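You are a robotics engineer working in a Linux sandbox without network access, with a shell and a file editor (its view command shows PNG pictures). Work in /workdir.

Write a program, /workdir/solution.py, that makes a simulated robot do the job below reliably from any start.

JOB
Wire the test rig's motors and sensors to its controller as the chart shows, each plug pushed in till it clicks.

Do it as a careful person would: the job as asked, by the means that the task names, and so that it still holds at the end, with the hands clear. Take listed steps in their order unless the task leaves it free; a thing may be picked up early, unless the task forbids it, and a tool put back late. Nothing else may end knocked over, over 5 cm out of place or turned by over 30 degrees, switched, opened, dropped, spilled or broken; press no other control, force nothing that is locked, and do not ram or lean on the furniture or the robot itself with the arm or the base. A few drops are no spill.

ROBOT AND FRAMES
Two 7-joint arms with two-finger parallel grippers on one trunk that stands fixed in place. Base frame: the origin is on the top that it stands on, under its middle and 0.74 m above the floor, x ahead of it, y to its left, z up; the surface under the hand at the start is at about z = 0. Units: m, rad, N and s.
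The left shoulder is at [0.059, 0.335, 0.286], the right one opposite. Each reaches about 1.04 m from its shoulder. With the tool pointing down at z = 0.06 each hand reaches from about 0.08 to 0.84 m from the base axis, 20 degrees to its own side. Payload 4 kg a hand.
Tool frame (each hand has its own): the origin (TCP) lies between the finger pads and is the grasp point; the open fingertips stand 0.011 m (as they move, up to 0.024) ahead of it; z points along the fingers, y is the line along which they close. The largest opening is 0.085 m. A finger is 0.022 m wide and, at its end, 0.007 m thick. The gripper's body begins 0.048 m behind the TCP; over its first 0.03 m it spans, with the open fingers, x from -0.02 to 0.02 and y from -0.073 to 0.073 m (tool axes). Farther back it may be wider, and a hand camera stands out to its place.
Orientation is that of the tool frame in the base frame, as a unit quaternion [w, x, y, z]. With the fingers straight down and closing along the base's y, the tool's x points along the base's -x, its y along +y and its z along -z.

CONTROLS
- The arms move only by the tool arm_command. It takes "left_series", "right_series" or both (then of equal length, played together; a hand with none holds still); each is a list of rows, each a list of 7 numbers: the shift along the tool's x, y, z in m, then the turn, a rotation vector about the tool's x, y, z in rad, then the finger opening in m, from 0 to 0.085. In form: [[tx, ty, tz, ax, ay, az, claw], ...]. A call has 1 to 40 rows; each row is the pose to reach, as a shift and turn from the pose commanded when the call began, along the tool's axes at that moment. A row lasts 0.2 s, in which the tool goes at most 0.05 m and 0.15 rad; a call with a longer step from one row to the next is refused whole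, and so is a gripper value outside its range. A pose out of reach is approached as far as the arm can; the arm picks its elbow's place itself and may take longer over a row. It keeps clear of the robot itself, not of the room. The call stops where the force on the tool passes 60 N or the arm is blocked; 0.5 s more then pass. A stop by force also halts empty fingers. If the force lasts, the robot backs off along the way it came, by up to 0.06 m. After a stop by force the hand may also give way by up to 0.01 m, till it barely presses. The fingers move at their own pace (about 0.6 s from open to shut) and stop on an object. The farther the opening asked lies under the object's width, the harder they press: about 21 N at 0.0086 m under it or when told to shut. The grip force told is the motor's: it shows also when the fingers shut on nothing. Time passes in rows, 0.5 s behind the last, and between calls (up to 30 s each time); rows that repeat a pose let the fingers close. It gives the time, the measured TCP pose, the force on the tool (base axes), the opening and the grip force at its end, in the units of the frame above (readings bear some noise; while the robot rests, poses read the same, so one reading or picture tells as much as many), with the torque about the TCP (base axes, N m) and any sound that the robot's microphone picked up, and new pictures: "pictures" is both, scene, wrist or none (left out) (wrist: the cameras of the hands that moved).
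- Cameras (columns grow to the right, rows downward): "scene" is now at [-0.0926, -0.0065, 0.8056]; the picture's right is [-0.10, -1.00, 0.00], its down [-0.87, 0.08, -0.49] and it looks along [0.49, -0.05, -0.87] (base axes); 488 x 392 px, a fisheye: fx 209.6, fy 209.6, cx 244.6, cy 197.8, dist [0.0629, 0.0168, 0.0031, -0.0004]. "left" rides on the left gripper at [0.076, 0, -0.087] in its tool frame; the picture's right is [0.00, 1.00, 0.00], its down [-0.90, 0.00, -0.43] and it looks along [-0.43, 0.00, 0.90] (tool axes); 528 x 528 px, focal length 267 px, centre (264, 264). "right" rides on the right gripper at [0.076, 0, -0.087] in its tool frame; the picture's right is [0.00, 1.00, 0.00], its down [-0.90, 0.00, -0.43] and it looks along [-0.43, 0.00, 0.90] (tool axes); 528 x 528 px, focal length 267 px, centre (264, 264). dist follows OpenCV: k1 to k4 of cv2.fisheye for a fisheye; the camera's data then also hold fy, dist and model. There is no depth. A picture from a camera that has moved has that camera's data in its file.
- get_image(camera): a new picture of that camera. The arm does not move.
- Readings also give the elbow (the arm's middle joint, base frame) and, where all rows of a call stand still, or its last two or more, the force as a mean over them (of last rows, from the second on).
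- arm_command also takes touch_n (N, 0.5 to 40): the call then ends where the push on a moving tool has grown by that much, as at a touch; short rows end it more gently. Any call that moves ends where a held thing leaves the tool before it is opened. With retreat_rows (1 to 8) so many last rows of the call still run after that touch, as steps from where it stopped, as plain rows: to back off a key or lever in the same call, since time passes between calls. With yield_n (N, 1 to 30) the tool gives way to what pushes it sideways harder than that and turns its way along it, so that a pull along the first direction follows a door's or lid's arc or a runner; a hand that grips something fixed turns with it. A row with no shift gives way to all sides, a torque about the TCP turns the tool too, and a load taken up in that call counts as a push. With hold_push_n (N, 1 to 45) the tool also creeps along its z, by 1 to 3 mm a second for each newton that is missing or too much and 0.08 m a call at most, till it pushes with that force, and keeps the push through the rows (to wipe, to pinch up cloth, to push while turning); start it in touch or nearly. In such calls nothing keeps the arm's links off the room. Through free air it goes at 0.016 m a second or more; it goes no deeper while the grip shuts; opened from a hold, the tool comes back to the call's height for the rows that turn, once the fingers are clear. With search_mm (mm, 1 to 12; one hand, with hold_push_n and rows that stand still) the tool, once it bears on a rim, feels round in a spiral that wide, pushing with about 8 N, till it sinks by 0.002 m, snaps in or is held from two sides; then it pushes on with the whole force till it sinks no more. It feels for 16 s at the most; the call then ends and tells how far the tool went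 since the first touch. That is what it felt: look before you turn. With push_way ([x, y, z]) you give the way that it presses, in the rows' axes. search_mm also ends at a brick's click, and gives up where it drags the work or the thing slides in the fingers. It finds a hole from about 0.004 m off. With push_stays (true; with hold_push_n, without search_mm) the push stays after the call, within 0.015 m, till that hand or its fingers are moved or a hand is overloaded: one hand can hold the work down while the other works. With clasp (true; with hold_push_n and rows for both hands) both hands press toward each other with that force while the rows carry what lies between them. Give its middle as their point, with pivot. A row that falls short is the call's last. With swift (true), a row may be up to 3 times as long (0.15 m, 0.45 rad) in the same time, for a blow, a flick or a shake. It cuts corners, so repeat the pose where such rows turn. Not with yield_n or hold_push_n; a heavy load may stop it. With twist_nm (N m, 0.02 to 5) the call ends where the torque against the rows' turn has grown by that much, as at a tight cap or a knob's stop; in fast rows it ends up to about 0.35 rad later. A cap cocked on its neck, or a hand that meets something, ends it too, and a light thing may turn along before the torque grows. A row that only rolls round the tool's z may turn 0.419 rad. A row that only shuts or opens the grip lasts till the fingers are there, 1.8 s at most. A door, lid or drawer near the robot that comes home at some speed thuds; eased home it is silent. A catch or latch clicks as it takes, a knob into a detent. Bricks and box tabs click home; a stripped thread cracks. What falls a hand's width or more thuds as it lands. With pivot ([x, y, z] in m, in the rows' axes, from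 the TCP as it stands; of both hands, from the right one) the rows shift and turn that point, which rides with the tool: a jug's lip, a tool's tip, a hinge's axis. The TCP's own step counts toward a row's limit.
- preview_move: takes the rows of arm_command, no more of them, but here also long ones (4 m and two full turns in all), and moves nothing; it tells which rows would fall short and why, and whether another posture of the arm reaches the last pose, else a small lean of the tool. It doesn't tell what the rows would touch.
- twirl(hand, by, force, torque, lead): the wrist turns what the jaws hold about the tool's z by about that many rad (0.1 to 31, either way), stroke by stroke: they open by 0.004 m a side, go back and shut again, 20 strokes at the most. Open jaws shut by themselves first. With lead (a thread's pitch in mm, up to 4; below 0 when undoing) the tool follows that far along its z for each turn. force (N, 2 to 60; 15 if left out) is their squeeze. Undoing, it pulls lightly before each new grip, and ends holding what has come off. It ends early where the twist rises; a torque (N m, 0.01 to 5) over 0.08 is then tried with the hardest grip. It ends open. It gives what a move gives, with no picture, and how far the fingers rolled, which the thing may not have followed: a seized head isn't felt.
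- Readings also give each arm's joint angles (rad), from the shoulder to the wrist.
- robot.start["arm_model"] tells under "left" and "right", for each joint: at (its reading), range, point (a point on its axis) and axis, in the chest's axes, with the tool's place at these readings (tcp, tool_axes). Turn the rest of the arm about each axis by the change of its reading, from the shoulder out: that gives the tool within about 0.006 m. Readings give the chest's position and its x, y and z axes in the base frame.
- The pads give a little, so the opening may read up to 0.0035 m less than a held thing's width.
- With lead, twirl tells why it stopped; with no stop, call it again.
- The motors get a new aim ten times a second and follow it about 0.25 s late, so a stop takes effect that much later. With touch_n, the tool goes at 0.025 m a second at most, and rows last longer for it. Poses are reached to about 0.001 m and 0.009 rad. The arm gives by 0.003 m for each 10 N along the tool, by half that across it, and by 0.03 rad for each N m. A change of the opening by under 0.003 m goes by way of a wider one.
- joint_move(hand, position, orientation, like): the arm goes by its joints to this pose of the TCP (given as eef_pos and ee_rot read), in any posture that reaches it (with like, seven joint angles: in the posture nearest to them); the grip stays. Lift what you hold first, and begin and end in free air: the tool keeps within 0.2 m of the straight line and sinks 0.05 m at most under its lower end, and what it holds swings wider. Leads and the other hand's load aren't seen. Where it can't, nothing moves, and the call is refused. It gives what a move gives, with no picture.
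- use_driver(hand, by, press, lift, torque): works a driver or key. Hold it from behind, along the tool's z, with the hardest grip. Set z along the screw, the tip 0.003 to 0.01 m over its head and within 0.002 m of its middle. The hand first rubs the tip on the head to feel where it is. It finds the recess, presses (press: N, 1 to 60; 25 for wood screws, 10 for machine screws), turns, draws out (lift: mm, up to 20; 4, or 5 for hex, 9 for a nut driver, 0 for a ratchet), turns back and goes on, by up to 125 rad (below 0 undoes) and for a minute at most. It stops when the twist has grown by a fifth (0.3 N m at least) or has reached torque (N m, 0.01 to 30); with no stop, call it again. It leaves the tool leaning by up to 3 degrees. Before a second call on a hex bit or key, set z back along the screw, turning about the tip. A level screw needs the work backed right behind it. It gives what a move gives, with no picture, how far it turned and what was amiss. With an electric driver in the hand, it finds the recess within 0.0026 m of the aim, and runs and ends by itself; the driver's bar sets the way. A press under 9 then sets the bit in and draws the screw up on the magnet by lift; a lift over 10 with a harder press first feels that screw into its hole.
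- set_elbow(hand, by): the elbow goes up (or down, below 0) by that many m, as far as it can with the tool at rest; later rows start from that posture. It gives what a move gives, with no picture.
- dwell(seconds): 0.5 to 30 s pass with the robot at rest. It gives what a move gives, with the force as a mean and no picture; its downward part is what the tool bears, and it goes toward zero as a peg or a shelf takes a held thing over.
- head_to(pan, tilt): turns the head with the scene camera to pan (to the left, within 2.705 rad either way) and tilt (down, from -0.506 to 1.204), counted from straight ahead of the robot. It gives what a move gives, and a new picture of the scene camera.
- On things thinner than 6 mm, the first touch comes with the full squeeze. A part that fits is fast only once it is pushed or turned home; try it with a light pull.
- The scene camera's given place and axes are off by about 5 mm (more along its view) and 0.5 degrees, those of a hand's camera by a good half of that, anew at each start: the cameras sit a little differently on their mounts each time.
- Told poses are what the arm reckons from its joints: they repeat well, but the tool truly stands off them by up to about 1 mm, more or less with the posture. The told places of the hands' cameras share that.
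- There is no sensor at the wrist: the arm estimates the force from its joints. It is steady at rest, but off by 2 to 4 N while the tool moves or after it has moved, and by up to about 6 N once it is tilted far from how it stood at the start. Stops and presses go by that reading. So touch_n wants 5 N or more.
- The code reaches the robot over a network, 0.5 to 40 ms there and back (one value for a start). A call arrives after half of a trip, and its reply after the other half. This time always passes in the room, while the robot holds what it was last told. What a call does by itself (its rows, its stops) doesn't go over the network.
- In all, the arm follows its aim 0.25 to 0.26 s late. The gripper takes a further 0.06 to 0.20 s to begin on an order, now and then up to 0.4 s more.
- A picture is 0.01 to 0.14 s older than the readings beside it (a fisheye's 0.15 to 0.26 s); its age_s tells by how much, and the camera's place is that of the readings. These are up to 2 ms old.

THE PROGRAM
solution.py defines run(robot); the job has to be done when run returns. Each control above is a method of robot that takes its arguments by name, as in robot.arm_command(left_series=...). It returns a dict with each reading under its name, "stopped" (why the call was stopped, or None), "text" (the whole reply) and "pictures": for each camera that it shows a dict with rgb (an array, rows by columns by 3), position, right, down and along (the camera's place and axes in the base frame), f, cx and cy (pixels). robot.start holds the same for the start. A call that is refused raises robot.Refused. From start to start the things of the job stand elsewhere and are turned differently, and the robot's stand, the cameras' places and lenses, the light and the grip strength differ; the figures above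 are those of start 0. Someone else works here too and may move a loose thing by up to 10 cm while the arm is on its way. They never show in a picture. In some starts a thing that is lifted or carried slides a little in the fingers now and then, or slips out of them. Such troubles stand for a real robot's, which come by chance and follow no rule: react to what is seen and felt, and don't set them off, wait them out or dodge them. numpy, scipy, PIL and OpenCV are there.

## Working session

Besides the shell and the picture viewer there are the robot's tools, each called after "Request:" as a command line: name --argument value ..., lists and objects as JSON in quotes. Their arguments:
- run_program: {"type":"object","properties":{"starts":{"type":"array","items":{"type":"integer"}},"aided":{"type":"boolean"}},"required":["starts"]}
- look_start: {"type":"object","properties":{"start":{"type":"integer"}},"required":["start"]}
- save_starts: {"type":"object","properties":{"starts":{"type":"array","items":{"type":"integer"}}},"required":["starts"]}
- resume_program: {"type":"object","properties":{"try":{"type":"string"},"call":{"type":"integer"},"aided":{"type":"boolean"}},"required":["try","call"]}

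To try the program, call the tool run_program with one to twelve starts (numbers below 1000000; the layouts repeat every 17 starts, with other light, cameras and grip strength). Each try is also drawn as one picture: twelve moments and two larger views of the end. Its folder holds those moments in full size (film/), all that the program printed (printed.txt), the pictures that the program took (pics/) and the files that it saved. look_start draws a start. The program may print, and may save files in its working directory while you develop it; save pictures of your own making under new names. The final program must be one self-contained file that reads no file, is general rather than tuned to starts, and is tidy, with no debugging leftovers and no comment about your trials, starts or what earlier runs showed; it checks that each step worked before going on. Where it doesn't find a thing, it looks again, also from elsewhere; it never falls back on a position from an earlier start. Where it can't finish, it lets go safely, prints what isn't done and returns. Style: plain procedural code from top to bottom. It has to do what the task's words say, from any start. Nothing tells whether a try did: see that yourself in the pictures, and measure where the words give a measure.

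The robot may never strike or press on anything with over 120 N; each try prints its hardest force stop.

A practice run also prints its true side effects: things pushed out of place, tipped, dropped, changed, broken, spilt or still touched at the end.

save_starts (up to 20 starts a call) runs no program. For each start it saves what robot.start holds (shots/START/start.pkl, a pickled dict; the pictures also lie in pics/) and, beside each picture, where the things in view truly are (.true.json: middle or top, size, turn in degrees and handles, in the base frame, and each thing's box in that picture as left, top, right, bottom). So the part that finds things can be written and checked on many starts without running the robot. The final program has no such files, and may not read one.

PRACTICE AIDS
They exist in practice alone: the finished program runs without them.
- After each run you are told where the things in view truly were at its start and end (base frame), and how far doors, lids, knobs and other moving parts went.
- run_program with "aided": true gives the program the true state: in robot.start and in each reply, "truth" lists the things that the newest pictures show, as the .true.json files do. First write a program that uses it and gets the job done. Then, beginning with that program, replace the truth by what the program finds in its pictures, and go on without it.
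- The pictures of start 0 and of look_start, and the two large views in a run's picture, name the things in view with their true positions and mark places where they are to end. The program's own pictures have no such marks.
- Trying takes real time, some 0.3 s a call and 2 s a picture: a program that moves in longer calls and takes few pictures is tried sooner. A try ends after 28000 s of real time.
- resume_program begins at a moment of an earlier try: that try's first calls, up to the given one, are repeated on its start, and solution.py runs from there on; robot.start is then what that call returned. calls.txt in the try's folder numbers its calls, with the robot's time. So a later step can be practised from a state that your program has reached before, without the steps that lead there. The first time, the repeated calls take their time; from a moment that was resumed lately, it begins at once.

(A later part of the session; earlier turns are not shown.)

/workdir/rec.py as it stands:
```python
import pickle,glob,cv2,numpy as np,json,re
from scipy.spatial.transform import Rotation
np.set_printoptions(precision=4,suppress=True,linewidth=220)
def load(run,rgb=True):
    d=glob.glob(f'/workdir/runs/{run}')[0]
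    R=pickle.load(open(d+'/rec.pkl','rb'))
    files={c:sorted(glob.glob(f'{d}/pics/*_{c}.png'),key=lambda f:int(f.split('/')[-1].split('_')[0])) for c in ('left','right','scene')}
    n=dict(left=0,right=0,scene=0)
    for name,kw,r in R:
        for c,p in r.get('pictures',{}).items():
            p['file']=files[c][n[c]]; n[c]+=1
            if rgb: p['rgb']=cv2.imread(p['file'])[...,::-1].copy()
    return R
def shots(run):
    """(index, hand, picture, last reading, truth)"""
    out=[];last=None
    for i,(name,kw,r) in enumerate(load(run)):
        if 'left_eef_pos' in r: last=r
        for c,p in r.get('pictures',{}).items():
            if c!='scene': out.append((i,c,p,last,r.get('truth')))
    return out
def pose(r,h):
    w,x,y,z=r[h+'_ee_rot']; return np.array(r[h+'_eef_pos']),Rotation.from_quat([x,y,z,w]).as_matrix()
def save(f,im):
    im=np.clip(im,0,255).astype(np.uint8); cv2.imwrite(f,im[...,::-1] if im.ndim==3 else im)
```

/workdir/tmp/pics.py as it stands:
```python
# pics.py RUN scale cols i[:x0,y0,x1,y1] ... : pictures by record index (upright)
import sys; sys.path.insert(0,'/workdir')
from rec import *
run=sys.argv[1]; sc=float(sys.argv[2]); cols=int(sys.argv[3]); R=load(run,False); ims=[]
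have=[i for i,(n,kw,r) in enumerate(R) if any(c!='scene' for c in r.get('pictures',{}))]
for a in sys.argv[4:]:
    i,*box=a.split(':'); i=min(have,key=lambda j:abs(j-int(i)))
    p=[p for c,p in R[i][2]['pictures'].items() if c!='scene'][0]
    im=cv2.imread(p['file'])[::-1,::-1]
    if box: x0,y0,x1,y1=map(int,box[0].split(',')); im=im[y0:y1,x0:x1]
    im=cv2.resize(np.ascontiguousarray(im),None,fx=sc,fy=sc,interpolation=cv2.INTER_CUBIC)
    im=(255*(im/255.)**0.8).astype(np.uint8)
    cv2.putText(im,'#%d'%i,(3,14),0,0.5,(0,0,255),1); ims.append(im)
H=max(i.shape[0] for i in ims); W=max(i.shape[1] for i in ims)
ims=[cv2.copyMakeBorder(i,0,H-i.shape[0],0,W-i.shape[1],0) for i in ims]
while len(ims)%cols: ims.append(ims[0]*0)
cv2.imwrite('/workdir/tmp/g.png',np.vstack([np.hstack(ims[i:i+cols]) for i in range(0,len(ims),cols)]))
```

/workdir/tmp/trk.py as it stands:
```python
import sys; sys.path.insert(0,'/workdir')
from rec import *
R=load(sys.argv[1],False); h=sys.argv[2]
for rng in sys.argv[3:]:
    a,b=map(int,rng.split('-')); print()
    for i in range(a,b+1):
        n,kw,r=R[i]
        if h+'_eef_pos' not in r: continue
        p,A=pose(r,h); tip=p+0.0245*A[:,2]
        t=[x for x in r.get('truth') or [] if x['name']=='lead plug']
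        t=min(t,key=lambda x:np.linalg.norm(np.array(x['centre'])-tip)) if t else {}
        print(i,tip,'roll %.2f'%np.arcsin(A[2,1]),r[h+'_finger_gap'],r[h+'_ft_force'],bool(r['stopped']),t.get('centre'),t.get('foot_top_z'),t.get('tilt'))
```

Request:
run_program --starts '[106,112,118,120,124,127,129,131]' --aided true

```text
start 106: the program ran to its end; ended at 758 s after 383 calls; force stops 0; side effects: none; picture: runs/025_start106/film.png
truly, at the start (base frame, m): black lead middle [0.136, 0.151, 0.003]; lead plug middle [0.145, -0.07, 0.007], turned -178.0 degrees; black lead middle [0.191, 0.169, 0.003]; lead plug middle [0.189, 0.391, 0.007], turned 0.0 degrees; lead plug middle [0.192, -0.052, 0.007], turned -180.0 degrees; black lead middle [0.231, 0.056, 0.003]; lead plug middle [0.21, 0.277, 0.007], turned 6.0 degrees; lead plug middle [0.256, -0.164, 0.007], turned -171.0 degrees; black lead middle [0.248, 0.147, 0.003]; lead plug middle [0.237, 0.369, 0.007], turned 2.0 degrees; lead plug middle [0.269, -0.073, 0.007], turned -170.0 degrees; black lead middle [0.303, 0.088, 0.003]; lead plug middle [0.304, 0.31, 0.007], turned 0.0 degrees; lead plug middle [0.303, -0.133, 0.007], turned 180.0 degrees; test rig middle [0.393, 0.102, 0.043], turned -90.0 degrees; wiring chart middle [0.582, 0.056, 0.133], turned -92.0 degrees
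truly, at the end (base frame, m): black lead middle [0.219, 0.254, 0.017]; lead plug middle [0.322, 0.135, 0.036], turned -90.0 degrees; black lead middle [0.227, -0.032, 0.022]; lead plug middle [0.323, 0.102, 0.036], turned -89.0 degrees; black lead middle [0.211, 0.025, 0.015]; lead plug middle [0.323, 0.069, 0.036], turned -90.0 degrees; black lead middle [0.227, -0.005, 0.016]; lead plug middle [0.323, 0.035, 0.036], turned -90.0 degrees; black lead middle [0.239, 0.173, 0.02]; lead plug middle [0.322, 0.286, 0.036], turned -88.0 degrees; lead plug middle [0.321, 0.166, 0.036], turned -86.0 degrees

start 112: the program ran to its end; ended at 746 s after 388 calls; force stops 0; side effects: none; picture: runs/025_start112/film.png
truly, at the start (base frame, m): black lead middle [0.127, -0.02, 0.003]; lead plug middle [0.137, 0.201, 0.007], turned -3.0 degrees; lead plug middle [0.117, -0.242, 0.007], turned 177.0 degrees; black lead middle [0.231, 0.022, 0.003]; lead plug middle [0.266, 0.24, 0.007], turned -8.0 degrees; black lead middle [0.297, -0.183, 0.004]; lead plug middle [0.329, 0.035, 0.007], turned -7.0 degrees; lead plug middle [0.277, -0.402, 0.007], turned -178.0 degrees; black lead middle [0.229, -0.096, 0.003]; lead plug middle [0.268, 0.122, 0.007], turned -10.0 degrees; lead plug middle [0.186, -0.313, 0.007], turned 167.0 degrees; black lead middle [0.296, -0.077, 0.003]; lead plug middle [0.296, 0.143, 0.007], turned -8.0 degrees; lead plug middle [0.298, -0.298, 0.007], turned 173.0 degrees; wiring chart middle [0.59, -0.074, 0.133], turned -91.0 degrees; test rig middle [0.41, -0.094, 0.043], turned -89.0 degrees
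truly, at the end (base frame, m): black lead middle [0.245, -0.228, 0.021]; lead plug middle [0.34, -0.096, 0.036], turned -89.0 degrees; lead plug middle [0.345, -0.361, 0.036], turned -89.0 degrees; black lead middle [0.235, 0.05, 0.017]; lead plug middle [0.334, 0.169, 0.036], turned -89.0 degrees; lead plug middle [0.339, -0.063, 0.036], turned -89.0 degrees; black lead middle [0.25, -0.19, 0.014]; lead plug middle [0.34, -0.161, 0.036], turned -92.0 degrees; lead plug middle [0.344, -0.296, 0.036], turned -90.0 degrees; black lead middle [0.231, -0.169, 0.015]; lead plug middle [0.341, -0.129, 0.036], turned -89.0 degrees; lead plug middle [0.342, -0.231, 0.036], turned -89.0 degrees; black lead middle [0.248, -0.021, 0.017]; lead plug middle [0.336, 0.089, 0.036], turned -88.0 degrees; lead plug middle [0.337, -0.031, 0.036], turned -85.0 degrees

start 118: the program ran to its end; ended at 599 s after 317 calls; force stops 0; side effects: none; picture: runs/025_start118/film.png
truly, at the start (base frame, m): black lead middle [0.177, 0.103, 0.003]; lead plug middle [0.197, 0.324, 0.007], turned -5.0 degrees; lead plug middle [0.157, -0.117, 0.007], turned 175.0 degrees; black lead middle [0.226, 0.033, 0.003]; lead plug middle [0.214, 0.254, 0.007], turned 3.0 degrees; lead plug middle [0.236, -0.189, 0.007], turned -177.0 degrees; black lead middle [0.298, -0.067, 0.003]; lead plug middle [0.27, 0.153, 0.007], turned 7.0 degrees; lead plug middle [0.327, -0.286, 0.007], turned -171.0 degrees; black lead middle [0.308, 0.074, 0.004]; lead plug middle [0.292, 0.294, 0.007], turned 3.0 degrees; lead plug middle [0.352, -0.143, 0.007], turned -159.0 degrees; black lead middle [0.333, 0.009, 0.003]; lead plug middle [0.336, 0.231, 0.007], turned -1.0 degrees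; lead plug middle [0.33, -0.212, 0.007], turned -179.0 degrees; test rig middle [0.448, -0.022, 0.043], turned -87.0 degrees
truly, at the end (base frame, m): black lead middle [0.268, 0.123, 0.018]; lead plug middle [0.367, 0.24, 0.036], turned -86.0 degrees; lead plug middle [0.377, 0.009, 0.036], turned -90.0 degrees; black lead middle [0.288, -0.163, 0.022]; lead plug middle [0.379, -0.025, 0.036], turned -88.0 degrees; lead plug middle [0.389, -0.289, 0.036], turned -88.0 degrees; black lead middle [0.273, -0.11, 0.015]; lead plug middle [0.38, -0.058, 0.036], turned -87.0 degrees; lead plug middle [0.384, -0.16, 0.036], turned -88.0 degrees; black lead middle [0.288, 0.047, 0.018]; lead plug middle [0.372, 0.16, 0.036], turned -86.0 degrees; lead plug middle [0.377, 0.041, 0.036], turned -88.0 degrees; black lead middle [0.281, -0.141, 0.015]; lead plug middle [0.382, -0.091, 0.036], turned -88.0 degrees; lead plug middle [0.387, -0.224, 0.036], turned -88.0 degrees

start 120: the program ran to its end; ended at 636 s after 337 calls; force stops 0; side effects: none; picture: runs/025_start120/film.png
truly, at the start (base frame, m): black lead middle [0.208, -0.042, 0.003]; lead plug middle [0.206, 0.177, 0.007], turned -5.0 degrees; lead plug middle [0.244, -0.259, 0.007], turned -170.0 degrees; black lead middle [0.231, 0.054, 0.004]; lead plug middle [0.244, 0.274, 0.007], turned 0.0 degrees; lead plug middle [0.186, -0.162, 0.007], turned 161.0 degrees; black lead middle [0.274, -0.02, 0.003]; lead plug middle [0.274, 0.201, 0.007], turned 0.0 degrees; lead plug middle [0.274, -0.241, 0.007], turned -180.0 degrees; black lead middle [0.31, 0.02, 0.003]; lead plug middle [0.31, 0.241, 0.007], turned 0.0 degrees; lead plug middle [0.31, -0.201, 0.007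], turned -180.0 degrees; black lead middle [0.351, 0.017, 0.003]; lead plug middle [0.347, 0.238, 0.007], turned 1.0 degrees; lead plug middle [0.354, -0.205, 0.007], turned -179.0 degrees; wiring chart middle [0.629, -0.028, 0.133], turned -89.0 degrees
truly, at the end (base frame, m): black lead middle [0.277, -0.103, 0.021]; lead plug middle [0.377, 0.025, 0.036], turned -91.0 degrees; lead plug middle [0.371, -0.24, 0.036], turned -91.0 degrees; black lead middle [0.279, 0.176, 0.017]; lead plug middle [0.384, 0.29, 0.036], turned -91.0 degrees; lead plug middle [0.378, 0.058, 0.036], turned -91.0 degrees; black lead middle [0.299, 0.094, 0.022]; lead plug middle [0.382, 0.21, 0.036], turned -91.0 degrees; lead plug middle [0.379, 0.091, 0.036], turned -91.0 degrees; black lead middle [0.265, -0.09, 0.014]; lead plug middle [0.376, -0.04, 0.036], turned -92.0 degrees; lead plug middle [0.372, -0.175, 0.036], turned -91.0 degrees; black lead middle [0.28, -0.077, 0.016]; lead plug middle [0.377, -0.007, 0.036], turned -92.0 degrees; lead plug middle [0.374, -0.11, 0.036], turned -91.0 degrees

start 124: the program ran to its end; ended at 861 s after 458 calls; force stops 0; side effects: none; picture: runs/025_start124/film.png
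truly, at the start (base frame, m): black lead middle [0.194, 0.157, 0.003]; lead plug middle [0.216, 0.377, 0.007], turned -6.0 degrees; lead plug middle [0.172, -0.064, 0.007], turned 174.0 degrees; black lead middle [0.257, 0.148, 0.003]; lead plug middle [0.271, 0.37, 0.007], turned -4.0 degrees; lead plug middle [0.244, -0.073, 0.007], turned 177.0 degrees; black lead middle [0.26, 0.046, 0.003]; lead plug middle [0.275, 0.267, 0.007], turned -4.0 degrees; lead plug middle [0.244, -0.175, 0.007], turned 176.0 degrees; black lead middle [0.317, -0.013, 0.003]; lead plug middle [0.319, 0.209, 0.007], turned -1.0 degrees; lead plug middle [0.314, -0.234, 0.007], turned 179.0 degrees; black lead middle [0.347, 0.07, 0.003]; lead plug middle [0.356, 0.292, 0.007], turned -2.0 degrees; lead plug middle [0.337, -0.151, 0.007], turned 178.0 degrees; test rig middle [0.452, 0.042, 0.043], turned -89.0 degrees
truly, at the end (base frame, m): black lead middle [0.315, 0.14, 0.028]; lead plug middle [0.376, 0.304, 0.036], turned -85.0 degrees; lead plug middle [0.381, 0.074, 0.036], turned -90.0 degrees; black lead middle [0.29, -0.095, 0.018]; lead plug middle [0.382, 0.041, 0.036], turned -89.0 degrees; lead plug middle [0.388, -0.225, 0.036], turned -89.0 degrees; black lead middle [0.312, -0.087, 0.021]; lead plug middle [0.383, 0.008, 0.036], turned -89.0 degrees; lead plug middle [0.385, -0.094, 0.036], turned -89.0 degrees; black lead middle [0.317, 0.096, 0.024]; lead plug middle [0.375, 0.224, 0.036], turned -83.0 degrees; lead plug middle [0.38, 0.106, 0.036], turned -86.0 degrees; black lead middle [0.302, -0.078, 0.026]; lead plug middle [0.381, -0.026, 0.036], turned -89.0 degrees; lead plug middle [0.383, -0.16, 0.036], turned -88.0 degrees

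start 127: the program ran to its end; ended at 909 s after 460 calls; force stops 0; side effects: none; picture: runs/025_start127/film.png
truly, at the start (base frame, m): black lead middle [0.204, -0.099, 0.003]; lead plug middle [0.211, -0.321, 0.007], turned -178.0 degrees; black lead middle [0.234, 0.007, 0.003]; lead plug middle [0.24, 0.228, 0.007], turned -2.0 degrees; lead plug middle [0.228, -0.215, 0.007], turned 178.0 degrees; black lead middle [0.26, -0.111, 0.003]; lead plug middle [0.269, 0.11, 0.007], turned -2.0 degrees; lead plug middle [0.251, -0.333, 0.007], turned 178.0 degrees; black lead middle [0.308, -0.101, 0.003]; lead plug middle [0.304, 0.121, 0.007], turned 1.0 degrees; lead plug middle [0.312, -0.322, 0.007], turned -179.0 degrees; black lead middle [0.335, -0.026, 0.003]; lead plug middle [0.323, 0.195, 0.007], turned 3.0 degrees; lead plug middle [0.347, -0.247, 0.007], turned -177.0 degrees; wiring chart middle [0.621, -0.085, 0.133], turned -95.0 degrees; test rig middle [0.436, -0.05, 0.043], turned -90.0 degrees
truly, at the end (base frame, m): black lead middle [0.284, -0.151, 0.025]; lead plug middle [0.366, -0.05, 0.036], turned -91.0 degrees; lead plug middle [0.363, -0.314, 0.036], turned -94.0 degrees; black lead middle [0.272, 0.079, 0.016]; lead plug middle [0.367, 0.215, 0.036], turned -89.0 degrees; lead plug middle [0.365, -0.017, 0.036], turned -91.0 degrees; black lead middle [0.264, -0.099, 0.02]; lead plug middle [0.365, -0.083, 0.036], turned -90.0 degrees; lead plug middle [0.365, -0.185, 0.036], turned -91.0 degrees; black lead middle [0.271, -0.143, 0.014]; lead plug middle [0.365, -0.115, 0.036], turned -92.0 degrees; lead plug middle [0.364, -0.25, 0.036], turned -90.0 degrees; black lead middle [0.28, 0.033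, 0.014]; lead plug middle [0.367, 0.135, 0.036], turned -89.0 degrees; lead plug middle [0.366, 0.016, 0.036], turned -90.0 degrees

start 129: the program ran to its end; ended at 300 s after 287 calls; force stops 0; side effects: none; picture: runs/025_start129/film.png
truly, at the start (base frame, m): black lead middle [0.127, -0.02, 0.003]; lead plug middle [0.137, 0.201, 0.007], turned -3.0 degrees; lead plug middle [0.117, -0.242, 0.007], turned 177.0 degrees; black lead middle [0.231, 0.022, 0.003]; lead plug middle [0.267, 0.239, 0.007], turned -8.0 degrees; lead plug middle [0.194, -0.195, 0.007], turned 177.0 degrees; black lead middle [0.297, -0.183, 0.004]; lead plug middle [0.329, 0.035, 0.007], turned -7.0 degrees; lead plug middle [0.277, -0.402, 0.007], turned -178.0 degrees; black lead middle [0.229, -0.096, 0.003]; lead plug middle [0.268, 0.122, 0.007], turned -10.0 degrees; lead plug middle [0.186, -0.313, 0.007], turned 167.0 degrees; black lead middle [0.296, -0.077, 0.003]; lead plug middle [0.296, 0.142, 0.007], turned -8.0 degrees; lead plug middle [0.298, -0.298, 0.007], turned 173.0 degrees; wiring chart middle [0.59, -0.074, 0.133], turned -91.0 degrees
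truly, at the end (base frame, m): black lead middle [0.127, -0.02, 0.003]; lead plug middle [0.137, 0.201, 0.007], turned -3.0 degrees; lead plug middle [0.117, -0.242, 0.007], turned 177.0 degrees; black lead middle [0.231, 0.022, 0.003]; lead plug middle [0.267, 0.24, 0.007], turned -8.0 degrees; lead plug middle [0.194, -0.195, 0.007], turned 176.0 degrees; black lead middle [0.23, -0.248, 0.019]; lead plug middle [0.341, -0.162, 0.036], turned -89.0 degrees; lead plug middle [0.344, -0.296, 0.036], turned -89.0 degrees; black lead middle [0.223, -0.172, 0.003]; lead plug middle [0.259, 0.046, 0.007], turned -8.0 degrees; lead plug middle [0.188, -0.391, 0.007], turned 171.0 degrees; black lead middle [0.284, -0.078, 0.003]; lead plug middle [0.296, 0.142, 0.007], turned -7.0 degrees; lead plug middle [0.297, -0.299, 0.007], turned -174.0 degrees
Not done: the lead for row 1 of the chart is not plugged in at both ends.
Not done: the lead for row 2 of the chart is not plugged in at both ends.
Not done: the lead for row 3 of the chart is not plugged in at both ends.
Not done: the lead for row 4 of the chart is not plugged in at both ends.

start 131: the program ran to its end; ended at 622 s after 315 calls; force stops 0; side effects: none; picture: runs/025_start131/film.png
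truly, at the start (base frame, m): black lead middle [0.169, 0.128, 0.003]; lead plug middle [0.2, 0.347, 0.007], turned -8.0 degrees; lead plug middle [0.137, -0.092, 0.007], turned 172.0 degrees; black lead middle [0.236, 0.218, 0.003]; lead plug middle [0.228, 0.439, 0.007], turned 2.0 degrees; lead plug middle [0.246, -0.004, 0.007], turned -177.0 degrees; black lead middle [0.246, 0.033, 0.003]; lead plug middle [0.273, 0.253, 0.007], turned -7.0 degrees; lead plug middle [0.219, -0.187, 0.007], turned 173.0 degrees; black lead middle [0.284, 0.054, 0.003]; lead plug middle [0.312, 0.274, 0.007], turned -7.0 degrees; lead plug middle [0.256, -0.166, 0.007], turned 173.0 degrees; black lead middle [0.377, -0.02, 0.003]; lead plug middle [0.34, 0.198, 0.007], turned 10.0 degrees; lead plug middle [0.414, -0.239, 0.007], turned -170.0 degrees; test rig middle [0.448, 0.132, 0.043], turned -88.0 degrees
truly, at the end (base frame, m): black lead middle [0.268, 0.276, 0.018]; lead plug middle [0.376, 0.161, 0.036], turned -88.0 degrees; black lead middle [0.287, -0.01, 0.02]; lead plug middle [0.378, 0.128, 0.036], turned -86.0 degrees; black lead middle [0.277, 0.046, 0.013]; lead plug middle [0.379, 0.096, 0.036], turned -88.0 degrees; black lead middle [0.284, 0.206, 0.016]; lead plug middle [0.37, 0.313, 0.036], turned -87.0 degrees; lead plug middle [0.375, 0.194, 0.036], turned -87.0 degrees; black lead middle [0.312, 0.044, 0.016]; lead plug middle [0.38, 0.062, 0.036], turned -86.0 degrees
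```

```bash
cd /workdir; python tmp/verify.py 025; grep -n "HOOKED\|POSTURE\|JAMMED" runs/025_*/log.txt | cut -c1-200; sed -n '12,200p' runs/025_start129/log.txt | cut -c1-260 | head -70
```

```text
025_start106 OK  depth -70.4 res -1.3..0.5
025_start112 OK  depth -70.5 res -1.1..0.8
025_start118 OK  depth -71.2 res -1.1..0.9
025_start120 OK  depth -70.8 res -0.4..0.4
025_start124 OK  depth -71.9 res -2.5..1.2
025_start127 OK  depth -70.7 res -0.6..0.6
025_start129 BAD [['loose', 'loose'], ['loose', 'loose'], ['3', 'COL'], ['loose', 'loose'], ['loose', 'loose']] depth -166.0 res -129.3..96.8
025_start131 OK  depth -70.6 res -0.5..0.5
runs/025_start124/log.txt:133:#252 t509 HOOKED [ 0.2346 -0.1471  0.0758] [ 3.8  1.2 -0. ] stopped in row 3 (right hand): the force on the tool changed by as much as was asked; the commanded pose now l
runs/025_start124/log.txt:178:#318 t624 HOOKED [0.3072 0.0446 0.0989] [ 0.2 -1.5 -0. ] stopped in row 4 (right hand): the force on the tool changed by as much as was asked; the commanded pose now lies
runs/025_start124/log.txt:180:#320 t627 HOOKED [0.3098 0.0258 0.1259] [ 0.1 -1.5 -0. ] stopped in row 3 (right hand): the force on the tool changed by as much as was asked; the commanded pose now lies
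runs/025_start129/log.txt:243:#282 t284 POSTURE right [ 2.192 -0.374  1.265  1.22  -2.286 -1.477 -0.689]
#39 t94 mouth [0.7632 1.0093]
#39 t94 hold fit 0.6000 0.0200 3.7241
#41 t97 entry True 9.0853 [-3.4 -1.4 -0.9]
#42 arm_command stopped=None | heard: snap
#42 t98 press 0.0060 9.0853 -0.1103 True
#42 t98 END True
#49 t109 board [ 0.0456 -3.8556] 0.7780
#49 t109 survey 9 of 9
#49 t109 totals [22.2988 22.2988] 0.9679 0.0000
#50 t109 PLAN shift left {at:[ 0.2663 -0.1139  0.002 ] yaw:1.0025 by:cable turn:3.1416} p 0.0000 r 0.0000 socket -0.0636 cost -1.0073 True {at:[ 0.2674 -0.1414  0.0065] yaw:1.2490}
#52 t120 close look {at:[ 0.2667 -0.1142  0.002 ] yaw:1.0025 by:cable turn:3.1416} 0.0000
#55 t125 gap 0.0036 tips 0.0014
#63 t147 board [-1.1446 -2.5676] 2.1108
#63 t147 survey 9 of 9
#63 t147 totals [25.4109 25.6777] 1.7378 0.0000
#65 t156 PLAN insert right {at:[ 0.2923 -0.1492  0.0065] yaw:0.9054 sure:0.9175} p 0.0800 r 0.0000 socket -0.0636 cost 0.2232 True None
#67 t162 close look {at:[ 0.294  -0.1474  0.0065] yaw:0.9054 sure:1.0000} 0.3661
#70 t166 gap 0.0152 tips 0.0051
#71 t166 hold fit 0.8000 0.0200 3.3497
#74 t174 gap 0.0152
#76 t175 mouth [-0.682   0.4852]
#76 t175 hold fit -0.6000 0.0000 3.4563
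#80 t180 entry True 8.0653 [-5.1 -0.8  1.2]
#81 arm_command stopped=None | heard: snap
#81 t181 press 0.0060 8.0653 -1.1412 True
#81 t181 END True
#87 t190 board [-2.8502  0.4162] 0.5598
#87 t190 survey 8 of 8
#88 t190 no reach insert right {at:[0.2958 0.1385 0.0065] yaw:1.4194 sure:0.9611} 0.0800 -0.2200 right hand would fall short: row 1, 2, 3, 4, 5, 6, 7 (row 1: joint 1 at its end (1 is at the shoulder); short by 0.222 m and 1.012 rad; another posture of the arm 
#89 t190 no reach insert right {at:[0.2958 0.1385 0.0065] yaw:1.4194 sure:0.9611} 0.0000 -0.2200 right hand would fall short: row 1, 2, 3, 4, 5, 6, 7 (row 1: joint 1 at its end (1 is at the shoulder); short by 0.231 m and 1.047 rad; another posture of the arm 
#90 t190 no reach insert right {at:[0.2958 0.1385 0.0065] yaw:1.4194 sure:0.9611} 0.1800 -0.1000 right hand would fall short: row 1, 2, 3, 4, 5, 6, 7 (row 1: joint 1 at its end (1 is at the shoulder); short by 0.202 m and 0.925 rad; another posture of the arm 
#91 t190 no reach shift right {at:[0.2958 0.1385 0.0065] yaw:1.4194 sure:0.9611} 0.0800 -0.2200 right hand would fall short: row 1, 2, 3, 4, 5, 6 (row 1: joint 1 at its end (1 is at the shoulder); short by 0.222 m and 1.012 rad; another posture of the arm reac
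#92 t190 no reach shift right {at:[0.2958 0.1385 0.0065] yaw:1.4194 sure:0.9611} 0.0000 -0.2200 right hand would fall short: row 1, 2, 3, 4, 5, 6 (row 1: joint 1 at its end (1 is at the shoulder); short by 0.231 m and 1.047 rad; another posture of the arm reac
#93 t190 no reach shift right {at:[0.2958 0.1385 0.0065] yaw:1.4194 sure:0.9611 by:boot} 0.0000 -0.1000 right hand would fall short: row 1, 2, 3, 4, 5, 6 (row 1: joint 1 at its end (1 is at the shoulder); short by 0.223 m and 1.012 rad; another posture of the 
#94 t190 no reach shift right {at:[0.2958 0.1385 0.0065] yaw:1.4194 sure:0.9611 by:boot} 0.0800 -0.2200 right hand would fall short: row 1, 2, 3, 4, 5, 6 (row 1: joint 1 at its end (1 is at the shoulder); short by 0.223 m and 1.012 rad; another posture of the 
#95 t190 no reach insert right {at:[0.2661 0.2354 0.0065] yaw:1.4194 sure:0.9744} 0.0800 0.0000 right hand would fall short: row 1, 2, 3, 4, 5, 6, 7 (row 1: joint 1 at its end (1 is at the shoulder); short by 0.291 m and 1.065 rad; another posture of the arm r
#96 t190 no reach insert right {at:[0.2661 0.2354 0.0065] yaw:1.4194 sure:0.9744} 0.0000 0.0000 right hand would fall short: row 1, 2, 3, 4, 5, 6, 7 (row 1: joint 1 at its end (1 is at the shoulder); short by 0.299 m and 1.082 rad; another posture of the arm r
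#97 t190 no reach insert right {at:[0.2661 0.2354 0.0065] yaw:1.4194 sure:0.9744} 0.0800 0.1000 right hand would fall short: row 1, 2, 3, 4, 5, 6, 7 (row 1: joint 1 at its end (1 is at the shoulder); short by 0.287 m and 1.047 rad; another posture of the arm r
#98 t190 no reach shift right {at:[0.2789 0.0081 0.002 ] yaw:1.5603 by:cable turn:0.0000} 0.0000 0.0000 right hand would fall short: row 1, 2, 3, 4, 5, 6 (row 1: joint 1 at its end (1 is at the shoulder); short by 0.097 m and 0.663 rad; another posture of the 
#99 t190 no reach shift right {at:[ 0.2787 -0.0019  0.002 ] yaw:1.6285 by:cable turn:0.0000} 0.0000 0.0000 right hand would fall short: row 1, 2, 3, 4, 5, 6 (row 1: joint 1 at its end (1 is at the shoulder); short by 0.086 m and 0.646 rad; another posture of t
#100 t190 no reach shift right {at:[ 0.2798 -0.0118  0.002 ] yaw:1.6970 by:cable turn:0.0000} 0.0000 0.0000 right hand would fall short: row 1, 2, 3, 4, 5, 6 (row 1: joint 1 at its end (1 is at the shoulder); short by 0.076 m and 0.593 rad; another posture of 
#101 t190 no reach insert right {at:[0.2577 0.0431 0.0065] yaw:1.4344 sure:0.9299} 0.0800 0.0000 right hand would fall short: row 1, 2, 3, 4, 5, 6, 7 (row 1: joint 1 at its end (1 is at the shoulder); short by 0.11 m and 0.681 rad; another posture of the arm r
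#102 t190 no reach insert right {at:[0.2577 0.0431 0.0065] yaw:1.4344 sure:0.9299} 0.0000 0.0000 right hand would fall short: row 1, 2, 3, 4, 5, 6, 7 (row 1: joint 1 at its end (1 is at the shoulder); short by 0.126 m and 0.768 rad; another posture of the arm 
#103 t190 no reach insert right {at:[0.2577 0.0431 0.0065] yaw:1.4344 sure:0.9299} 0.0800 0.1000 right hand would fall short: row 1, 2, 3, 4, 5, 6, 7 (row 1: joint 1 at its end (1 is at the shoulder); short by 0.097 m and 0.593 rad; another posture of the arm 
#104 t190 no reach shift right {at:[0.2661 0.2354 0.0065] yaw:1.4194 sure:0.9744} 0.0800 0.0000 right hand would fall short: row 1, 2, 3, 4, 5, 6 (row 1: joint 1 at its end (1 is at the shoulder); short by 0.291 m and 1.065 rad; another posture of the arm reac
#105 t190 no reach shift right {at:[0.2791 0.0181 0.002 ] yaw:1.5494 by:cable turn:0.0000} 0.0000 0.0000 right hand would fall short: row 1, 2, 3, 4, 5, 6 (row 1: joint 1 at its end (1 is at the shoulder); short by 0.106 m and 0.716 rad; another posture of the
#106 t190 no reach shift right {at:[0.2661 0.2354 0.0065] yaw:1.4194 sure:0.9744} 0.0000 0.0000 right hand would fall short: row 1, 2, 3, 4, 5, 6 (row 1: joint 1 at its end (1 is at the shoulder); short by 0.299 m and 1.082 rad; another posture of the arm reac
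#107 t190 no reach shift right {at:[ 0.2827 -0.0713  0.002 ] yaw:1.4736 by:cable turn:0.0000} 0.0000 0.0000 right hand would fall short: row 2, 3, 4 (row 2: joint 1 at its end (1 is at the shoulder); short by 0.054 m and 0.0 rad; another posture of the arm rea
#107 t190 NO PLAN
#109 t201 board [-2.8026  0.4638] 1.2918
#109 t201 survey 8 of 8
#110 t201 no reach insert right {at:[0.2958 0.1397 0.0065] yaw:1.4344 sure:0.9569} 0.0800 -0.2200 right hand would fall short: row 1, 2, 3, 4, 5, 6, 7 (row 1: joint 1 at its end (1 is at the shoulder); short by 0.224 m and 1.03 rad; another posture of the arm 
#111 t201 no reach insert right {at:[0.2958 0.1397 0.0065] yaw:1.4344 sure:0.9569} 0.0000 -0.2200 right hand would fall short: row 1, 2, 3, 4, 5, 6, 7 (row 1: joint 1 at its end (1 is at the shoulder); short by 0.23 m and 1.065 rad; another posture of the arm 
#112 t201 no reach insert right {at:[0.2958 0.1397 0.0065] yaw:1.4344 sure:0.9569} 0.1800 -0.1000 right hand would fall short: row 1, 2, 3, 4, 5, 6, 7 (row 1: joint 1 at its end (1 is at the shoulder); short by 0.202 m and 0.942 rad; another posture of the arm
#113 t201 no reach shift right {at:[0.2958 0.1397 0.0065] yaw:1.4344 sure:0.9569} 0.0800 -0.2200 right hand would fall short: row 1, 2, 3, 4, 5, 6 (row 1: joint 1 at its end (1 is at the shoulder); short by 0.224 m and 1.03 rad; another posture of the arm reac
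#114 t201 no reach shift right {at:[0.2958 0.1397 0.0065] yaw:1.4344 sure:0.9569} 0.0000 -0.2200 right hand would fall short: row 1, 2, 3, 4, 5, 6 (row 1: joint 1 at its end (1 is at the shoulder); short by 0.23 m and 1.065 rad; another posture of the arm reac
#115 t201 no reach shift right {at:[0.2958 0.1397 0.0065] yaw:1.4344 sure:0.9569 by:boot} 0.0000 -0.1000 right hand would fall short: row 1, 2, 3, 4, 5, 6 (row 1: joint 1 at its end (1 is at the shoulder); short by 0.222 m and 1.012 rad; another posture of the
#116 t201 no reach shift right {at:[0.2958 0.1397 0.0065] yaw:1.4344 sure:0.9569 by:boot} 0.0800 -0.2200 right hand would fall short: row 1, 2, 3, 4, 5, 6 (row 1: joint 1 at its end (1 is at the shoulder); short by 0.224 m and 1.03 rad; another posture of the 
#117 t201 no reach insert right {at:[0.2658 0.2366 0.0065] yaw:1.4344 sure:0.9325} 0.0800 0.0000 right hand would fall short: row 1, 2, 3, 4, 5, 6, 7 (row 1: joint 1 at its end (1 is at the shoulder); short by 0.293 m and 1.082 rad; another posture of the arm 
#118 t201 no reach insert right {at:[0.2658 0.2366 0.0065] yaw:1.4344 sure:0.9325} 0.0000 0.0000 right hand would fall short: row 1, 2, 3, 4, 5, 6, 7 (row 1: joint 1 at its end (1 is at the shoulder); short by 0.301 m and 1.117 rad; another posture of the arm 
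#119 t201 no reach insert right {at:[0.2658 0.2366 0.0065] yaw:1.4344 sure:0.9325} 0.0800 0.1000 right hand would fall short: row 1, 2, 3, 4, 5, 6, 7 (row 1: joint 1 at its end (1 is at the shoulder); short by 0.287 m and 1.065 rad; another posture of the arm 
#120 t201 no reach shift right {at:[0.2786 0.0092 0.002 ] yaw:1.5861 by:cable turn:0.0000} 0.0000 0.0000 right hand would fall short: row 1, 2, 3, 4, 5, 6 (row 1: joint 1 at its end (1 is at the shoulder); short by 0.096 m and 0.681 rad; another posture of the
#121 t201 no reach shift right {at:[ 0.2789 -0.0007  0.002 ] yaw:1.6403 by:cable turn:0.0000} 0.0000 0.0000 right hand would fall short: row 1, 2, 3, 4, 5, 6 (row 1: joint 1 at its end (1 is at the shoulder); short by 0.087 m and 0.646 rad; another posture of 
#122 t201 no reach shift right {at:[ 0.2801 -0.0107  0.002 ] yaw:1.6836 by:cable turn:0.0000} 0.0000 0.0000 right hand would fall short: row 1, 2, 3, 4, 5, 6 (row 1: joint 1 at its end (1 is at the shoulder); short by 0.077 m and 0.593 rad; another posture of 
#123 t201 no reach shift right {at:[ 0.2813 -0.0206  0.002 ] yaw:1.6944 by:cable turn:0.0000} 0.0000 0.0000 right hand would fall short: row 1, 2, 3, 4, 5, 6 (row 1: joint 1 at its end (1 is at the shoulder); short by 0.065 m and 0.524 rad; another posture of 
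#124 t201 no reach shift right {at:[0.2787 0.0192 0.002 ] yaw:1.5319 by:cable turn:0.0000} 0.0000 0.0000 right hand would fall short: row 1, 2, 3, 4, 5, 6 (row 1: joint 1 at its end (1 is at the shoulder); short by 0.109 m and 0.733 rad; another posture of the
#125 t201 no reach shift right {at:[0.2658 0.2366 0.0065] yaw:1.4344 sure:0.9325} 0.0800 0.0000 right hand would fall short: row 1, 2, 3, 4, 5, 6 (row 1: joint 1 at its end (1 is at the shoulder); short by 0.293 m and 1.082 rad; another posture of the arm reac
#126 t201 no reach insert right {at:[0.2583 0.0434 0.0065] yaw:1.4194 sure:0.9610} 0.0800 0.0000 right hand would fall short: row 1, 2, 3, 4, 5, 6, 7 (row 1: joint 1 at its end (1 is at the shoulder); short by 0.11 m and 0.681 rad; another posture of the arm r
#127 t201 no reach shift right {at:[0.2658 0.2366 0.0065] yaw:1.4344 sure:0.9325} 0.0000 0.0000 right hand would fall short: row 1, 2, 3, 4, 5, 6 (row 1: joint 1 at its end (1 is at the shoulder); short by 0.301 m and 1.117 rad; another posture of the arm reac
#128 t201 no reach insert right {at:[0.2583 0.0434 0.0065] yaw:1.4194 sure:0.9610} 0.0000 0.0000 right hand would fall short: row 1, 2, 3, 4, 5, 6, 7 (row 1: joint 1 at its end (1 is at the shoulder); short by 0.126 m and 0.75 rad; another posture of the arm r
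```

```bash
cd /workdir && python tmp/jts.py 025_start129 60-87 | cut -c1-200; python tmp/jts.py 025_start129 278-286 | cut -c1-200; grep -c "no reach" runs/02[0-5]_*/log.txt | grep -v ':0'; cat tmp/jts.py
```

```text
60 arm_c left 1 [ 0.216 -0.298  0.047] [ 0.95  1.37 -1.33  0.95 -1.87 -1.5   0.02] [0.31 0.   0.38] 
61 arm_c left 7 [ 0.215 -0.297  0.17 ] [ 1.    1.22 -1.39  0.8  -1.94 -1.69  0.1 ] [0.28 0.01 0.44] 
62 arm_c left 16 [ 0.214 -0.101  0.349] [ 0.56  0.66 -1.36  1.27 -2.48 -1.68 -1.78] [0.28 0.21 0.62] 
63 get_image {'camera': 'left'} 
64 arm_c left 15 [0.55  0.24  0.581] [-0.67  0.52 -1.93  1.15 -2.   -1.67 -0.81] [0.21 0.47 0.65] 
65 preview_move {} 
66 arm_c right 16 [ 0.298 -0.143  0.093] [ 3.06 -0.46  2.29  2.37 -2.39 -0.49 -0.48] [ 0.24 -0.33  0.66] 
67 get_image {'camera': 'right'} 
68 arm_c right 5 [ 0.29  -0.152  0.047] [ 3.06 -0.66  2.26  2.45 -1.85 -0.49 -1.  ] [ 0.31 -0.33  0.62] 
69 arm_c right 4 [ 0.291 -0.152  0.029] [ 3.06 -0.75  2.23  2.46 -1.67 -0.55 -1.17] [ 0.34 -0.34  0.6 ] 
70 arm_c right 1 [ 0.291 -0.152  0.03 ] [ 3.06 -0.75  2.23  2.46 -1.67 -0.55 -1.17] [ 0.34 -0.34  0.6 ] 
71 get_image {'camera': 'right'} 
72 preview_move {} 
73 arm_c right 6 [ 0.263 -0.164  0.093] [ 2.82 -0.6   1.87  2.49 -2.06 -0.66 -0.91] [ 0.29 -0.39  0.64] 
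74 arm_c right 18 [ 0.296 -0.162  0.059] [ 3.06 -0.64  2.18  2.45 -1.87 -0.61 -1.91] [ 0.31 -0.34  0.63] 
75 arm_c right 1 [ 0.296 -0.162  0.059] [ 3.06 -0.64  2.18  2.45 -1.87 -0.61 -1.91] [ 0.31 -0.34  0.63] 
76 get_image {'camera': 'right'} 
77 arm_c right 4 [ 0.314 -0.162  0.058] [ 3.   -0.7   2.12  2.41 -1.87 -0.68 -1.88] [ 0.33 -0.35  0.61] 
78 arm_c right 1 [ 0.314 -0.161  0.059] [ 3.   -0.69  2.12  2.41 -1.86 -0.68 -1.88] [ 0.32 -0.35  0.61] 
79 arm_c right 1 [ 0.314 -0.162  0.059] [ 2.99 -0.7   2.12  2.41 -1.87 -0.68 -1.87] [ 0.32 -0.36  0.61] 
80 arm_c right 6 [ 0.324 -0.162  0.058] [ 2.97 -0.71  2.11  2.38 -1.89 -0.7  -1.82] [ 0.33 -0.36  0.61] 
81 arm_c right 3 [ 0.333 -0.162  0.058] [ 2.97 -0.72  2.12  2.36 -1.88 -0.7  -1.82] [ 0.33 -0.36  0.61] 
82 arm_c right 1 [ 0.332 -0.162  0.058] [ 2.97 -0.72  2.11  2.36 -1.9  -0.71 -1.8 ] [ 0.33 -0.36  0.61] 
83 arm_c right 2 [ 0.331 -0.162  0.078] [ 2.92 -0.68  2.04  2.34 -2.   -0.74 -1.72] [ 0.32 -0.37  0.62] 
84 arm_c right 1 [ 0.33  -0.162  0.078] [ 2.92 -0.68  2.04  2.34 -2.   -0.74 -1.72] [ 0.32 -0.37  0.62] 
85 arm_c right 5 [ 0.33  -0.162  0.17 ] [ 2.64 -0.53  1.68  2.22 -2.37 -0.96 -1.4 ] [ 0.25 -0.42  0.65] 
86 arm_c right 7 [ 0.214 -0.101  0.349] [ 2.45 -0.36  1.08  1.83 -2.83 -1.49 -1.42] [ 0.17 -0.41  0.68] 
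87 get_image {'camera': 'right'} 
278 preview_move {} 
279 preview_move {} 
280 preview_move {} 
281 preview_move {} 
282 arm_c right 13 [ 0.551 -0.24   0.578] [ 2.19 -0.37  1.26  1.22 -2.29 -1.48 -0.69] [ 0.15 -0.44  0.68] 
283 joint right 0 [ 0.45  -0.219  0.42 ] [-0.2   0.28 -0.68  1.23 -2.97 -1.69 -0.44] [ 0.17 -0.36  0.69] 
284 arm_c right 7 [ 0.55 -0.24  0.58] [-0.29  0.06 -0.64  1.16 -2.88 -1.27 -0.32] [ 0.08 -0.34  0.71] 
285 arm_c left 15 [ 0.22  -0.101  0.349] [ 0.56  0.67 -1.35  1.26 -2.48 -1.69 -1.77] [0.28 0.2  0.62] 
286 get_image {'camera': 'left'} 
runs/020_start51/log.txt:2
runs/020_start55/log.txt:4
runs/020_start63/log.txt:10
runs/021_start72/log.txt:3
runs/021_start75/log.txt:3
runs/021_start81/log.txt:8
runs/021_start88/log.txt:1
runs/022_start41/log.txt:2
runs/023_start92/log.txt:1
runs/024_start104/log.txt:1
runs/024_start109/log.txt:2
runs/025_start106/log.txt:3
runs/025_start112/log.txt:7
runs/025_start129/log.txt:178
import sys; sys.path.insert(0,'/workdir')
from rec import *
R=load(sys.argv[1],False); a,b=map(int,sys.argv[2].split('-'))
for i in range(a,min(b+1,len(R))):
    n,kw,r=R[i]
    if 'left_eef_pos' not in r: print(i,n,{k:v for k,v in kw.items() if k in('camera','hand')},r.get('refused','')); continue
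    hs=[h for h in('left','right') if h+'_series' in kw or kw.get('hand')==h]
    for h in hs: print(i,n[:5],h,len(kw.get(h+'_series',[])),np.round(r[h+'_eef_pos'],3),np.round(r[h+'_joint angles'],2),np.round(r[h+'_elbow'],2),(r.get('stopped') or '')[:50])
```

```bash
cd /workdir && python tmp/lg.py 025_start124 | cut -c1-230; python tmp/lg.py 025_start127 | cut -c1-230
```

```text
REFUSED joint_move it found no way there; nothing moved
#30 insert left [.339 -.147] -1.62 p .08 r .1 s -.202 c -.352 T | cl .312 | gap 0.0156 tips 0.0054 | gap 0.0156 | roll .18 | p2.04F | s.83 | p.53F | s.038 | ok
#59 shift left [.297 -.033 .002] 1.43 by:cable turn:3.1 p . r . s -.068 c -.6 T [.288 .025] 1.25 | tot [4.3 22.1] 1.13 . | gap 0.0024 tips 0.0008
#75 insert right [.32 .011] 1. p .08 r . s -.068 c .116 T | tot [15.4 23.1] 4.2 . | cl .277 | p.88T | ok
#96 insert right [.32 .207] 1.54 p .08 r . s .182 c 1.20 T | p.041T | ok
#118 insert left [.301 -.141] -1.28 p .08 r . s .065 c . T | tot [13.8 22.9] .68 . | mouth [.71 -4.0] | rim 13.5 | s4.5 | p.011T | ok
#143 insert left [.248 -.174] -1.63 p .08 r . s -.137 c 3.2 T | p.79T | ok
#168 shift left [.262 .015 .002] 1.83 by:cable turn:3.1 p . r . s -.035 c -1.01 T [.294 .148] 1.70 | tot [22.3 22.3] .97 . | gap 0.0024 tips 0.0016
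#184 insert right [.276 .108] 1.47 p .08 r . s -.035 c .429 T | tot [20.2 20.2] 7.0 . | cl 1.00
#190 shift right [.276 .112] 1.47 by:boot p .08 r . s -.035 c 1.17 T [.141 .127] 2.19 | tot [21.7 21.7] 5.8 . | cl .33 | gap 0.0051 tips 0.0061 | *left the tool* | carry stopped [.259 .066 .054] .004 [.7 3.7 -1.80]
#205 shift right [.275 -.001 .002] 1.54 by:cable turn:. p . r . s -.035 c 1.26 T [.27 -.006] 1.57 | tot [21.0 21.0] 6.5 . | cl 3.8
#210 shift right [.27 .114] 1.45 by:boot p .08 r . s -.035 c 1.61 T [.315 .084] 1.31 | tot [20.9 20.9] 6.5 . | cl .161 | gap 0.0027 tips 0.0043
#238 shift right [.311 -.054 .002] 1.43 by:cable turn:. p . r . s -.035 c 7.6 T [.322 .011] 1.05 | 4/5 | 4/5 | tot [19.4 19.4] 10.1 . | gap 0.0031 tips 0.0000 | HOOKED [.235 -.147 .076] [3.8 1.20 -0.] stopped in row 3 (right hand)
#257 shift right [.318] .91 by:boot p .08 r . s -.035 c .94 T [.318 -.113] .379 | tot [22.0 22.0] 5.5 . | cl none
#263 shift right [.316 .006] .91 by:boot p .08 r . s -.035 c 1.61 T [.316 .096] 1.26 | tot [21.9 21.9] 5.6 . | cl none
#269 shift right [.318 .006] .86 by:boot p .08 r . s -.035 c 2.43 T [.318 .096] 1.26 | tot [21.7 21.7] 5.7 . | cl none
#276 insert left [.317] .89 p .08 r . s -.035 c 2.77 T | tot [21.5 21.5] 6.0 . | cl none
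#283 insert right [.321 .015] .92 p .08 r . s -.035 c 1.60 T | tot [20.4 20.4] 6.8 . | cl none
#298 shift right [.317] .88 by:boot p .08 r . s -.035 c 3.2 T [.317 .097] 1.26 | tot [21.9 21.9] 5.6 . | cl none
#304 shift right [.289 -.032 .002] 1.05 by:cable turn:. p . r . s -.035 c 3.7 T [.317 .097] 1.34 | tot [21.9 21.9] 5.5 . | cl 2.90 | gap 0.0027 tips 0.0030 | HOOKED [.307 .045 .099] [.2 -1.50 -0.] stopped in row 4 (right hand): th
#326 insert right [.326 .092] 1.22 p .08 r . s -.035 c . T | tot [13.4 13.4] 6.6 . | p.52T | ok
#351 insert right [.216 .378] 1.50 p .08 r . s .263 c 4.5 T | p.404T | ok
#377 insert left [.178 -.039] -1.69 p .08 r . s .031 c . T | tot [12.0 23.0] .477 . | mouth [.71 -3.5] | p.6T | ok
#401 insert left [.246 -.07] -1.57 p .08 r . s -.268 c 8.2 T | cl .33 | p.059T | ok
#426 insert right [.254 .14] 1.56 p .08 r . s -.002 c .196 T | tot [] 1.02 . | cl .25 | p.438T | ok
REFUSED joint_move it found no way there; nothing moved | REFUSED joint_move it found no way there; nothing moved
#31 insert right [.322 .192] 1.62 p .08 r -.1 s .185 c -.033 T | gap 0.0157 tips 0.0049 | p-.335T | ok
#53 shift right [.306 -.109 .002] -1.25 by:cable turn:3.1 p . r . s .067 c .244 T [.286 -.092] -1.15 | tot [22.6 22.6] .84 . | gap 0.0032 tips 0.0009
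#68 insert left [.288 -.094] -1.06 p .08 r . s .067 c .312 T | tot [22.5 25.8] 1.70 -. | cl .357 | p-.81T | ok
#92 insert left [.291 -.182] -1.27 p .08 r . s -.2 c 1.19 T | p.177T | ok
#117 insert right [.286 .119] 1.31 p .08 r . s -.066 c . T | tot [16.4 17.5] .86 . | p.001T | ok
#145 insert left [.252 -.316] -1.45 p .08 r . s -.135 c 3.5 T | p-.455T | ok
#170 insert right [.22 .142] 1.47 p .08 r . s -.033 c 2.82 T | tot [3.6 23.0] .72 .002 | cl 1.38
#176 shift right [.222 .144] 1.48 by:boot p .08 r . s -.033 c 3.6 T [.297 .085] .85 | tot [7.6 27.0] .67 . | cl 1.40
#182 insert right [.222 .144] 1.46 p .08 r . s -.033 c 3.7 T | tot [11.5 26.9] .7 -. | cl 1.93
#188 shift right [.222 .144] 1.48 by:boot p .08 r . s -.033 c 4.4 T [.297 .085] .86 | tot [14.2 27.0] .62 . | cl 1.40
#194 insert right [.222 .144] 1.48 p .08 r . s -.033 c 4.4 T | tot [14.1 26.9] .69 . | cl 2.20
#214 insert right [.221 .143] 1.46 p .08 r . s -.033 c 5.2 T | tot [13.3 26.8] .77 . | cl 1.67
#224 shift right [.222 .144] 1.45 by:boot p .08 r . s -.033 c 2.93 T [.147 .114] 1.95 | tot [13.4 26.9] .67 . | cl .6 | gap 0.0000 tips 0.0082
#236 shift right [.222 .145] 1.50 by:boot p .08 r . s -.033 c 3.7 T [.297 .085] .85 | tot [13.7 26.9] .62 -. | cl .6
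#246 shift right [.222 .145] 1.48 by:boot p .08 r . s -.033 c 4.5 T [.297 .085] .86 | tot [14.1 26.8] .69 . | cl .6 | gap 0.0000 tips 0.0084
#260 shift right [.202 -.07 .002] 1.62 by:cable turn:. p . r . s -.033 c 2.83 T [.221 .086] 1.57 | tot [14.3 26.9] .69 . | cl 1.23 | gap 0.0049 tips 0.0017
#274 shift right [.2 -.07 .002] 1.58 by:cable turn:. p . r . s -.033 c 4.4 T [.222 .101] 1.57 | tot [14.0 26.9] .7 . | cl 1.67 | gap 0.0059 tips 0.0007
#297 shift right [.202 -.089 .002] 1.70 by:cable turn:. p . r . s -.033 c 4.0 T [.22 .099] 1.57 | tot [13.5 26.7] .81 . | cl 3.2 | gap 0.0036 tips 0.0026
#312 insert right [.228 .097] 1.40 p .08 r . s -.033 c .321 T | tot [6.6 26.7] .86 . | cl .357 | p.344T | ok
#336 insert left [.21 -.362] -1.56 p .08 r . s -.265 c 5.4 T | s4.3 | p3.6F | s-.72 | ok
#364 insert right [.195 .044] 1.65 p .08 r . s . c .223 T | tot [23.0 23.0] .53 . | cl .214 | p-.037T | ok
#389 insert right [.224 .184] 1.48 p .08 r . s .266 c 7.0 T | p-.388T | ok
#411 shift left [.218 -.166] -1.83 by:boot p .08 r . s .033 c .95 T [.278 -.151] -1.38 | tot [] .76 . | cl .277 | gap 0.0079 tips 0.0047
#425 insert left [.276 -.147] -1.34 p .08 r . s .033 c . T | tot [] .96 . | rim 11.9 | s2.07 | p-.036F | s-.73 | ok
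```

```bash
cd /workdir && python tmp/trk.py 025_start124 right 247-255 313-324 | cut -c1-120; python tmp/pics.py 025_start127 1.0 3 168 172 226 258 272 310; cp tmp/g.png tmp/g2.png;  python tmp/pics.py 025_start124 1.0 3 182 186 236 255 259 324
```

```text
247 [ 0.2337 -0.1474  0.0211] roll -0.00 0.0031 [7.6, 1.8, -2.1] False [0.244, -0.072, 0.007] [0.0, 0.013] 90
248 [ 0.2317 -0.1483  0.0027] roll 0.00 0.0031 [7.8, 1.7, -2.5] False [0.244, -0.072, 0.007] [0.0, 0.013] 90
249 [ 0.2348 -0.1469  0.003 ] roll -0.00 0.0129 [3.0, 0.5, -1.4] False [0.244, -0.072, 0.007] [0.0, 0.013] 90
250 [ 0.2312 -0.1485  0.0223] roll 0.00 0.0133 [6.6, 2.2, -2.7] False [0.243, -0.072, 0.007] [0.0, 0.013] 90
251 [ 0.2345 -0.1472  0.0223] roll 0.00 0.034 [1.9, 1.8, -2.2] False [0.244, -0.072, 0.007] [0.0, 0.013] 90
252 [ 0.2346 -0.1469  0.0513] roll 0.00 0.034 [5.7, 3.0, -3.6] True [0.244, -0.072, 0.007] [0.0, 0.013] 90
253 [ 0.271  -0.1359  0.0512] roll 0.01 0.0337 [0.2, 1.0, -1.1] False [0.244, -0.072, 0.007] [0.0, 0.013] 90
254 [ 0.2703 -0.1361  0.1456] roll 0.01 0.0337 [-0.4, 0.2, -1.1] False [0.244, -0.072, 0.007] [0.0, 0.013] 90
255 [0.2585 0.0401 0.3254] roll 0.00 0.0853 [-0.9, 0.2, -1.8] False [0.381, 0.106, 0.036] [0.03, 0.043] 90

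313 [0.3076 0.0467 0.017 ] roll -0.00 0.0027 [0.6, -4.1, -2.8] False [0.322, 0.091, 0.011] [-0.003, 0.025] 72
314 [0.3074 0.0503 0.0036] roll -0.00 0.0027 [1.6, -5.1, 0.4] False [0.322, 0.096, 0.007] [0.0, 0.013] 90
315 [0.3071 0.05   0.0038] roll -0.01 0.0129 [0.6, -3.1, -0.6] False [0.323, 0.094, 0.007] [0.0, 0.014] 92
316 [0.3061 0.0516 0.0221] roll 0.00 0.0129 [0.2, -1.3, -2.8] False [0.324, 0.094, 0.007] [0.0, 0.013] 90
317 [0.3063 0.0505 0.0222] roll 0.00 0.0343 [0.3, -2.0, -2.3] False [0.324, 0.094, 0.007] [0.0, 0.013] 90
318 [0.3069 0.0442 0.0744] roll 0.01 0.0343 [0.5, -3.5, -4.9] True [0.324, 0.094, 0.007] [0.0, 0.013] 90
319 [0.3083 0.0311 0.0762] roll 0.01 0.0343 [0.5, -0.1, -2.5] False [0.324, 0.094, 0.007] [0.0, 0.013] 90
320 [0.3093 0.0252 0.1014] roll 0.01 0.0343 [0.6, -1.6, -6.1] True [0.382, -0.022, 0.039] [0.029, 0.048] 82
321 [0.3097 0.012  0.1029] roll 0.01 0.0337 [0.3, 1.1, -1.9] False [0.381, -0.023, 0.037] [0.029, 0.045] 87
322 [0.3101 0.0114 0.1453] roll 0.01 0.0337 [0.0, 0.6, -2.6] False [0.381, -0.024, 0.037] [0.029, 0.044] 88
323 [0.3098 0.0116 0.1451] roll 0.01 0.0337 [0.1, 0.6, -2.2] False [0.381, -0.024, 0.037] [0.029, 0.044] 88
324 [0.2588 0.0396 0.326 ] roll 0.00 0.0853 [-0.4, 0.6, -2.3] False [0.381, -0.024, 0.037] [0.029, 0.044] 88
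```

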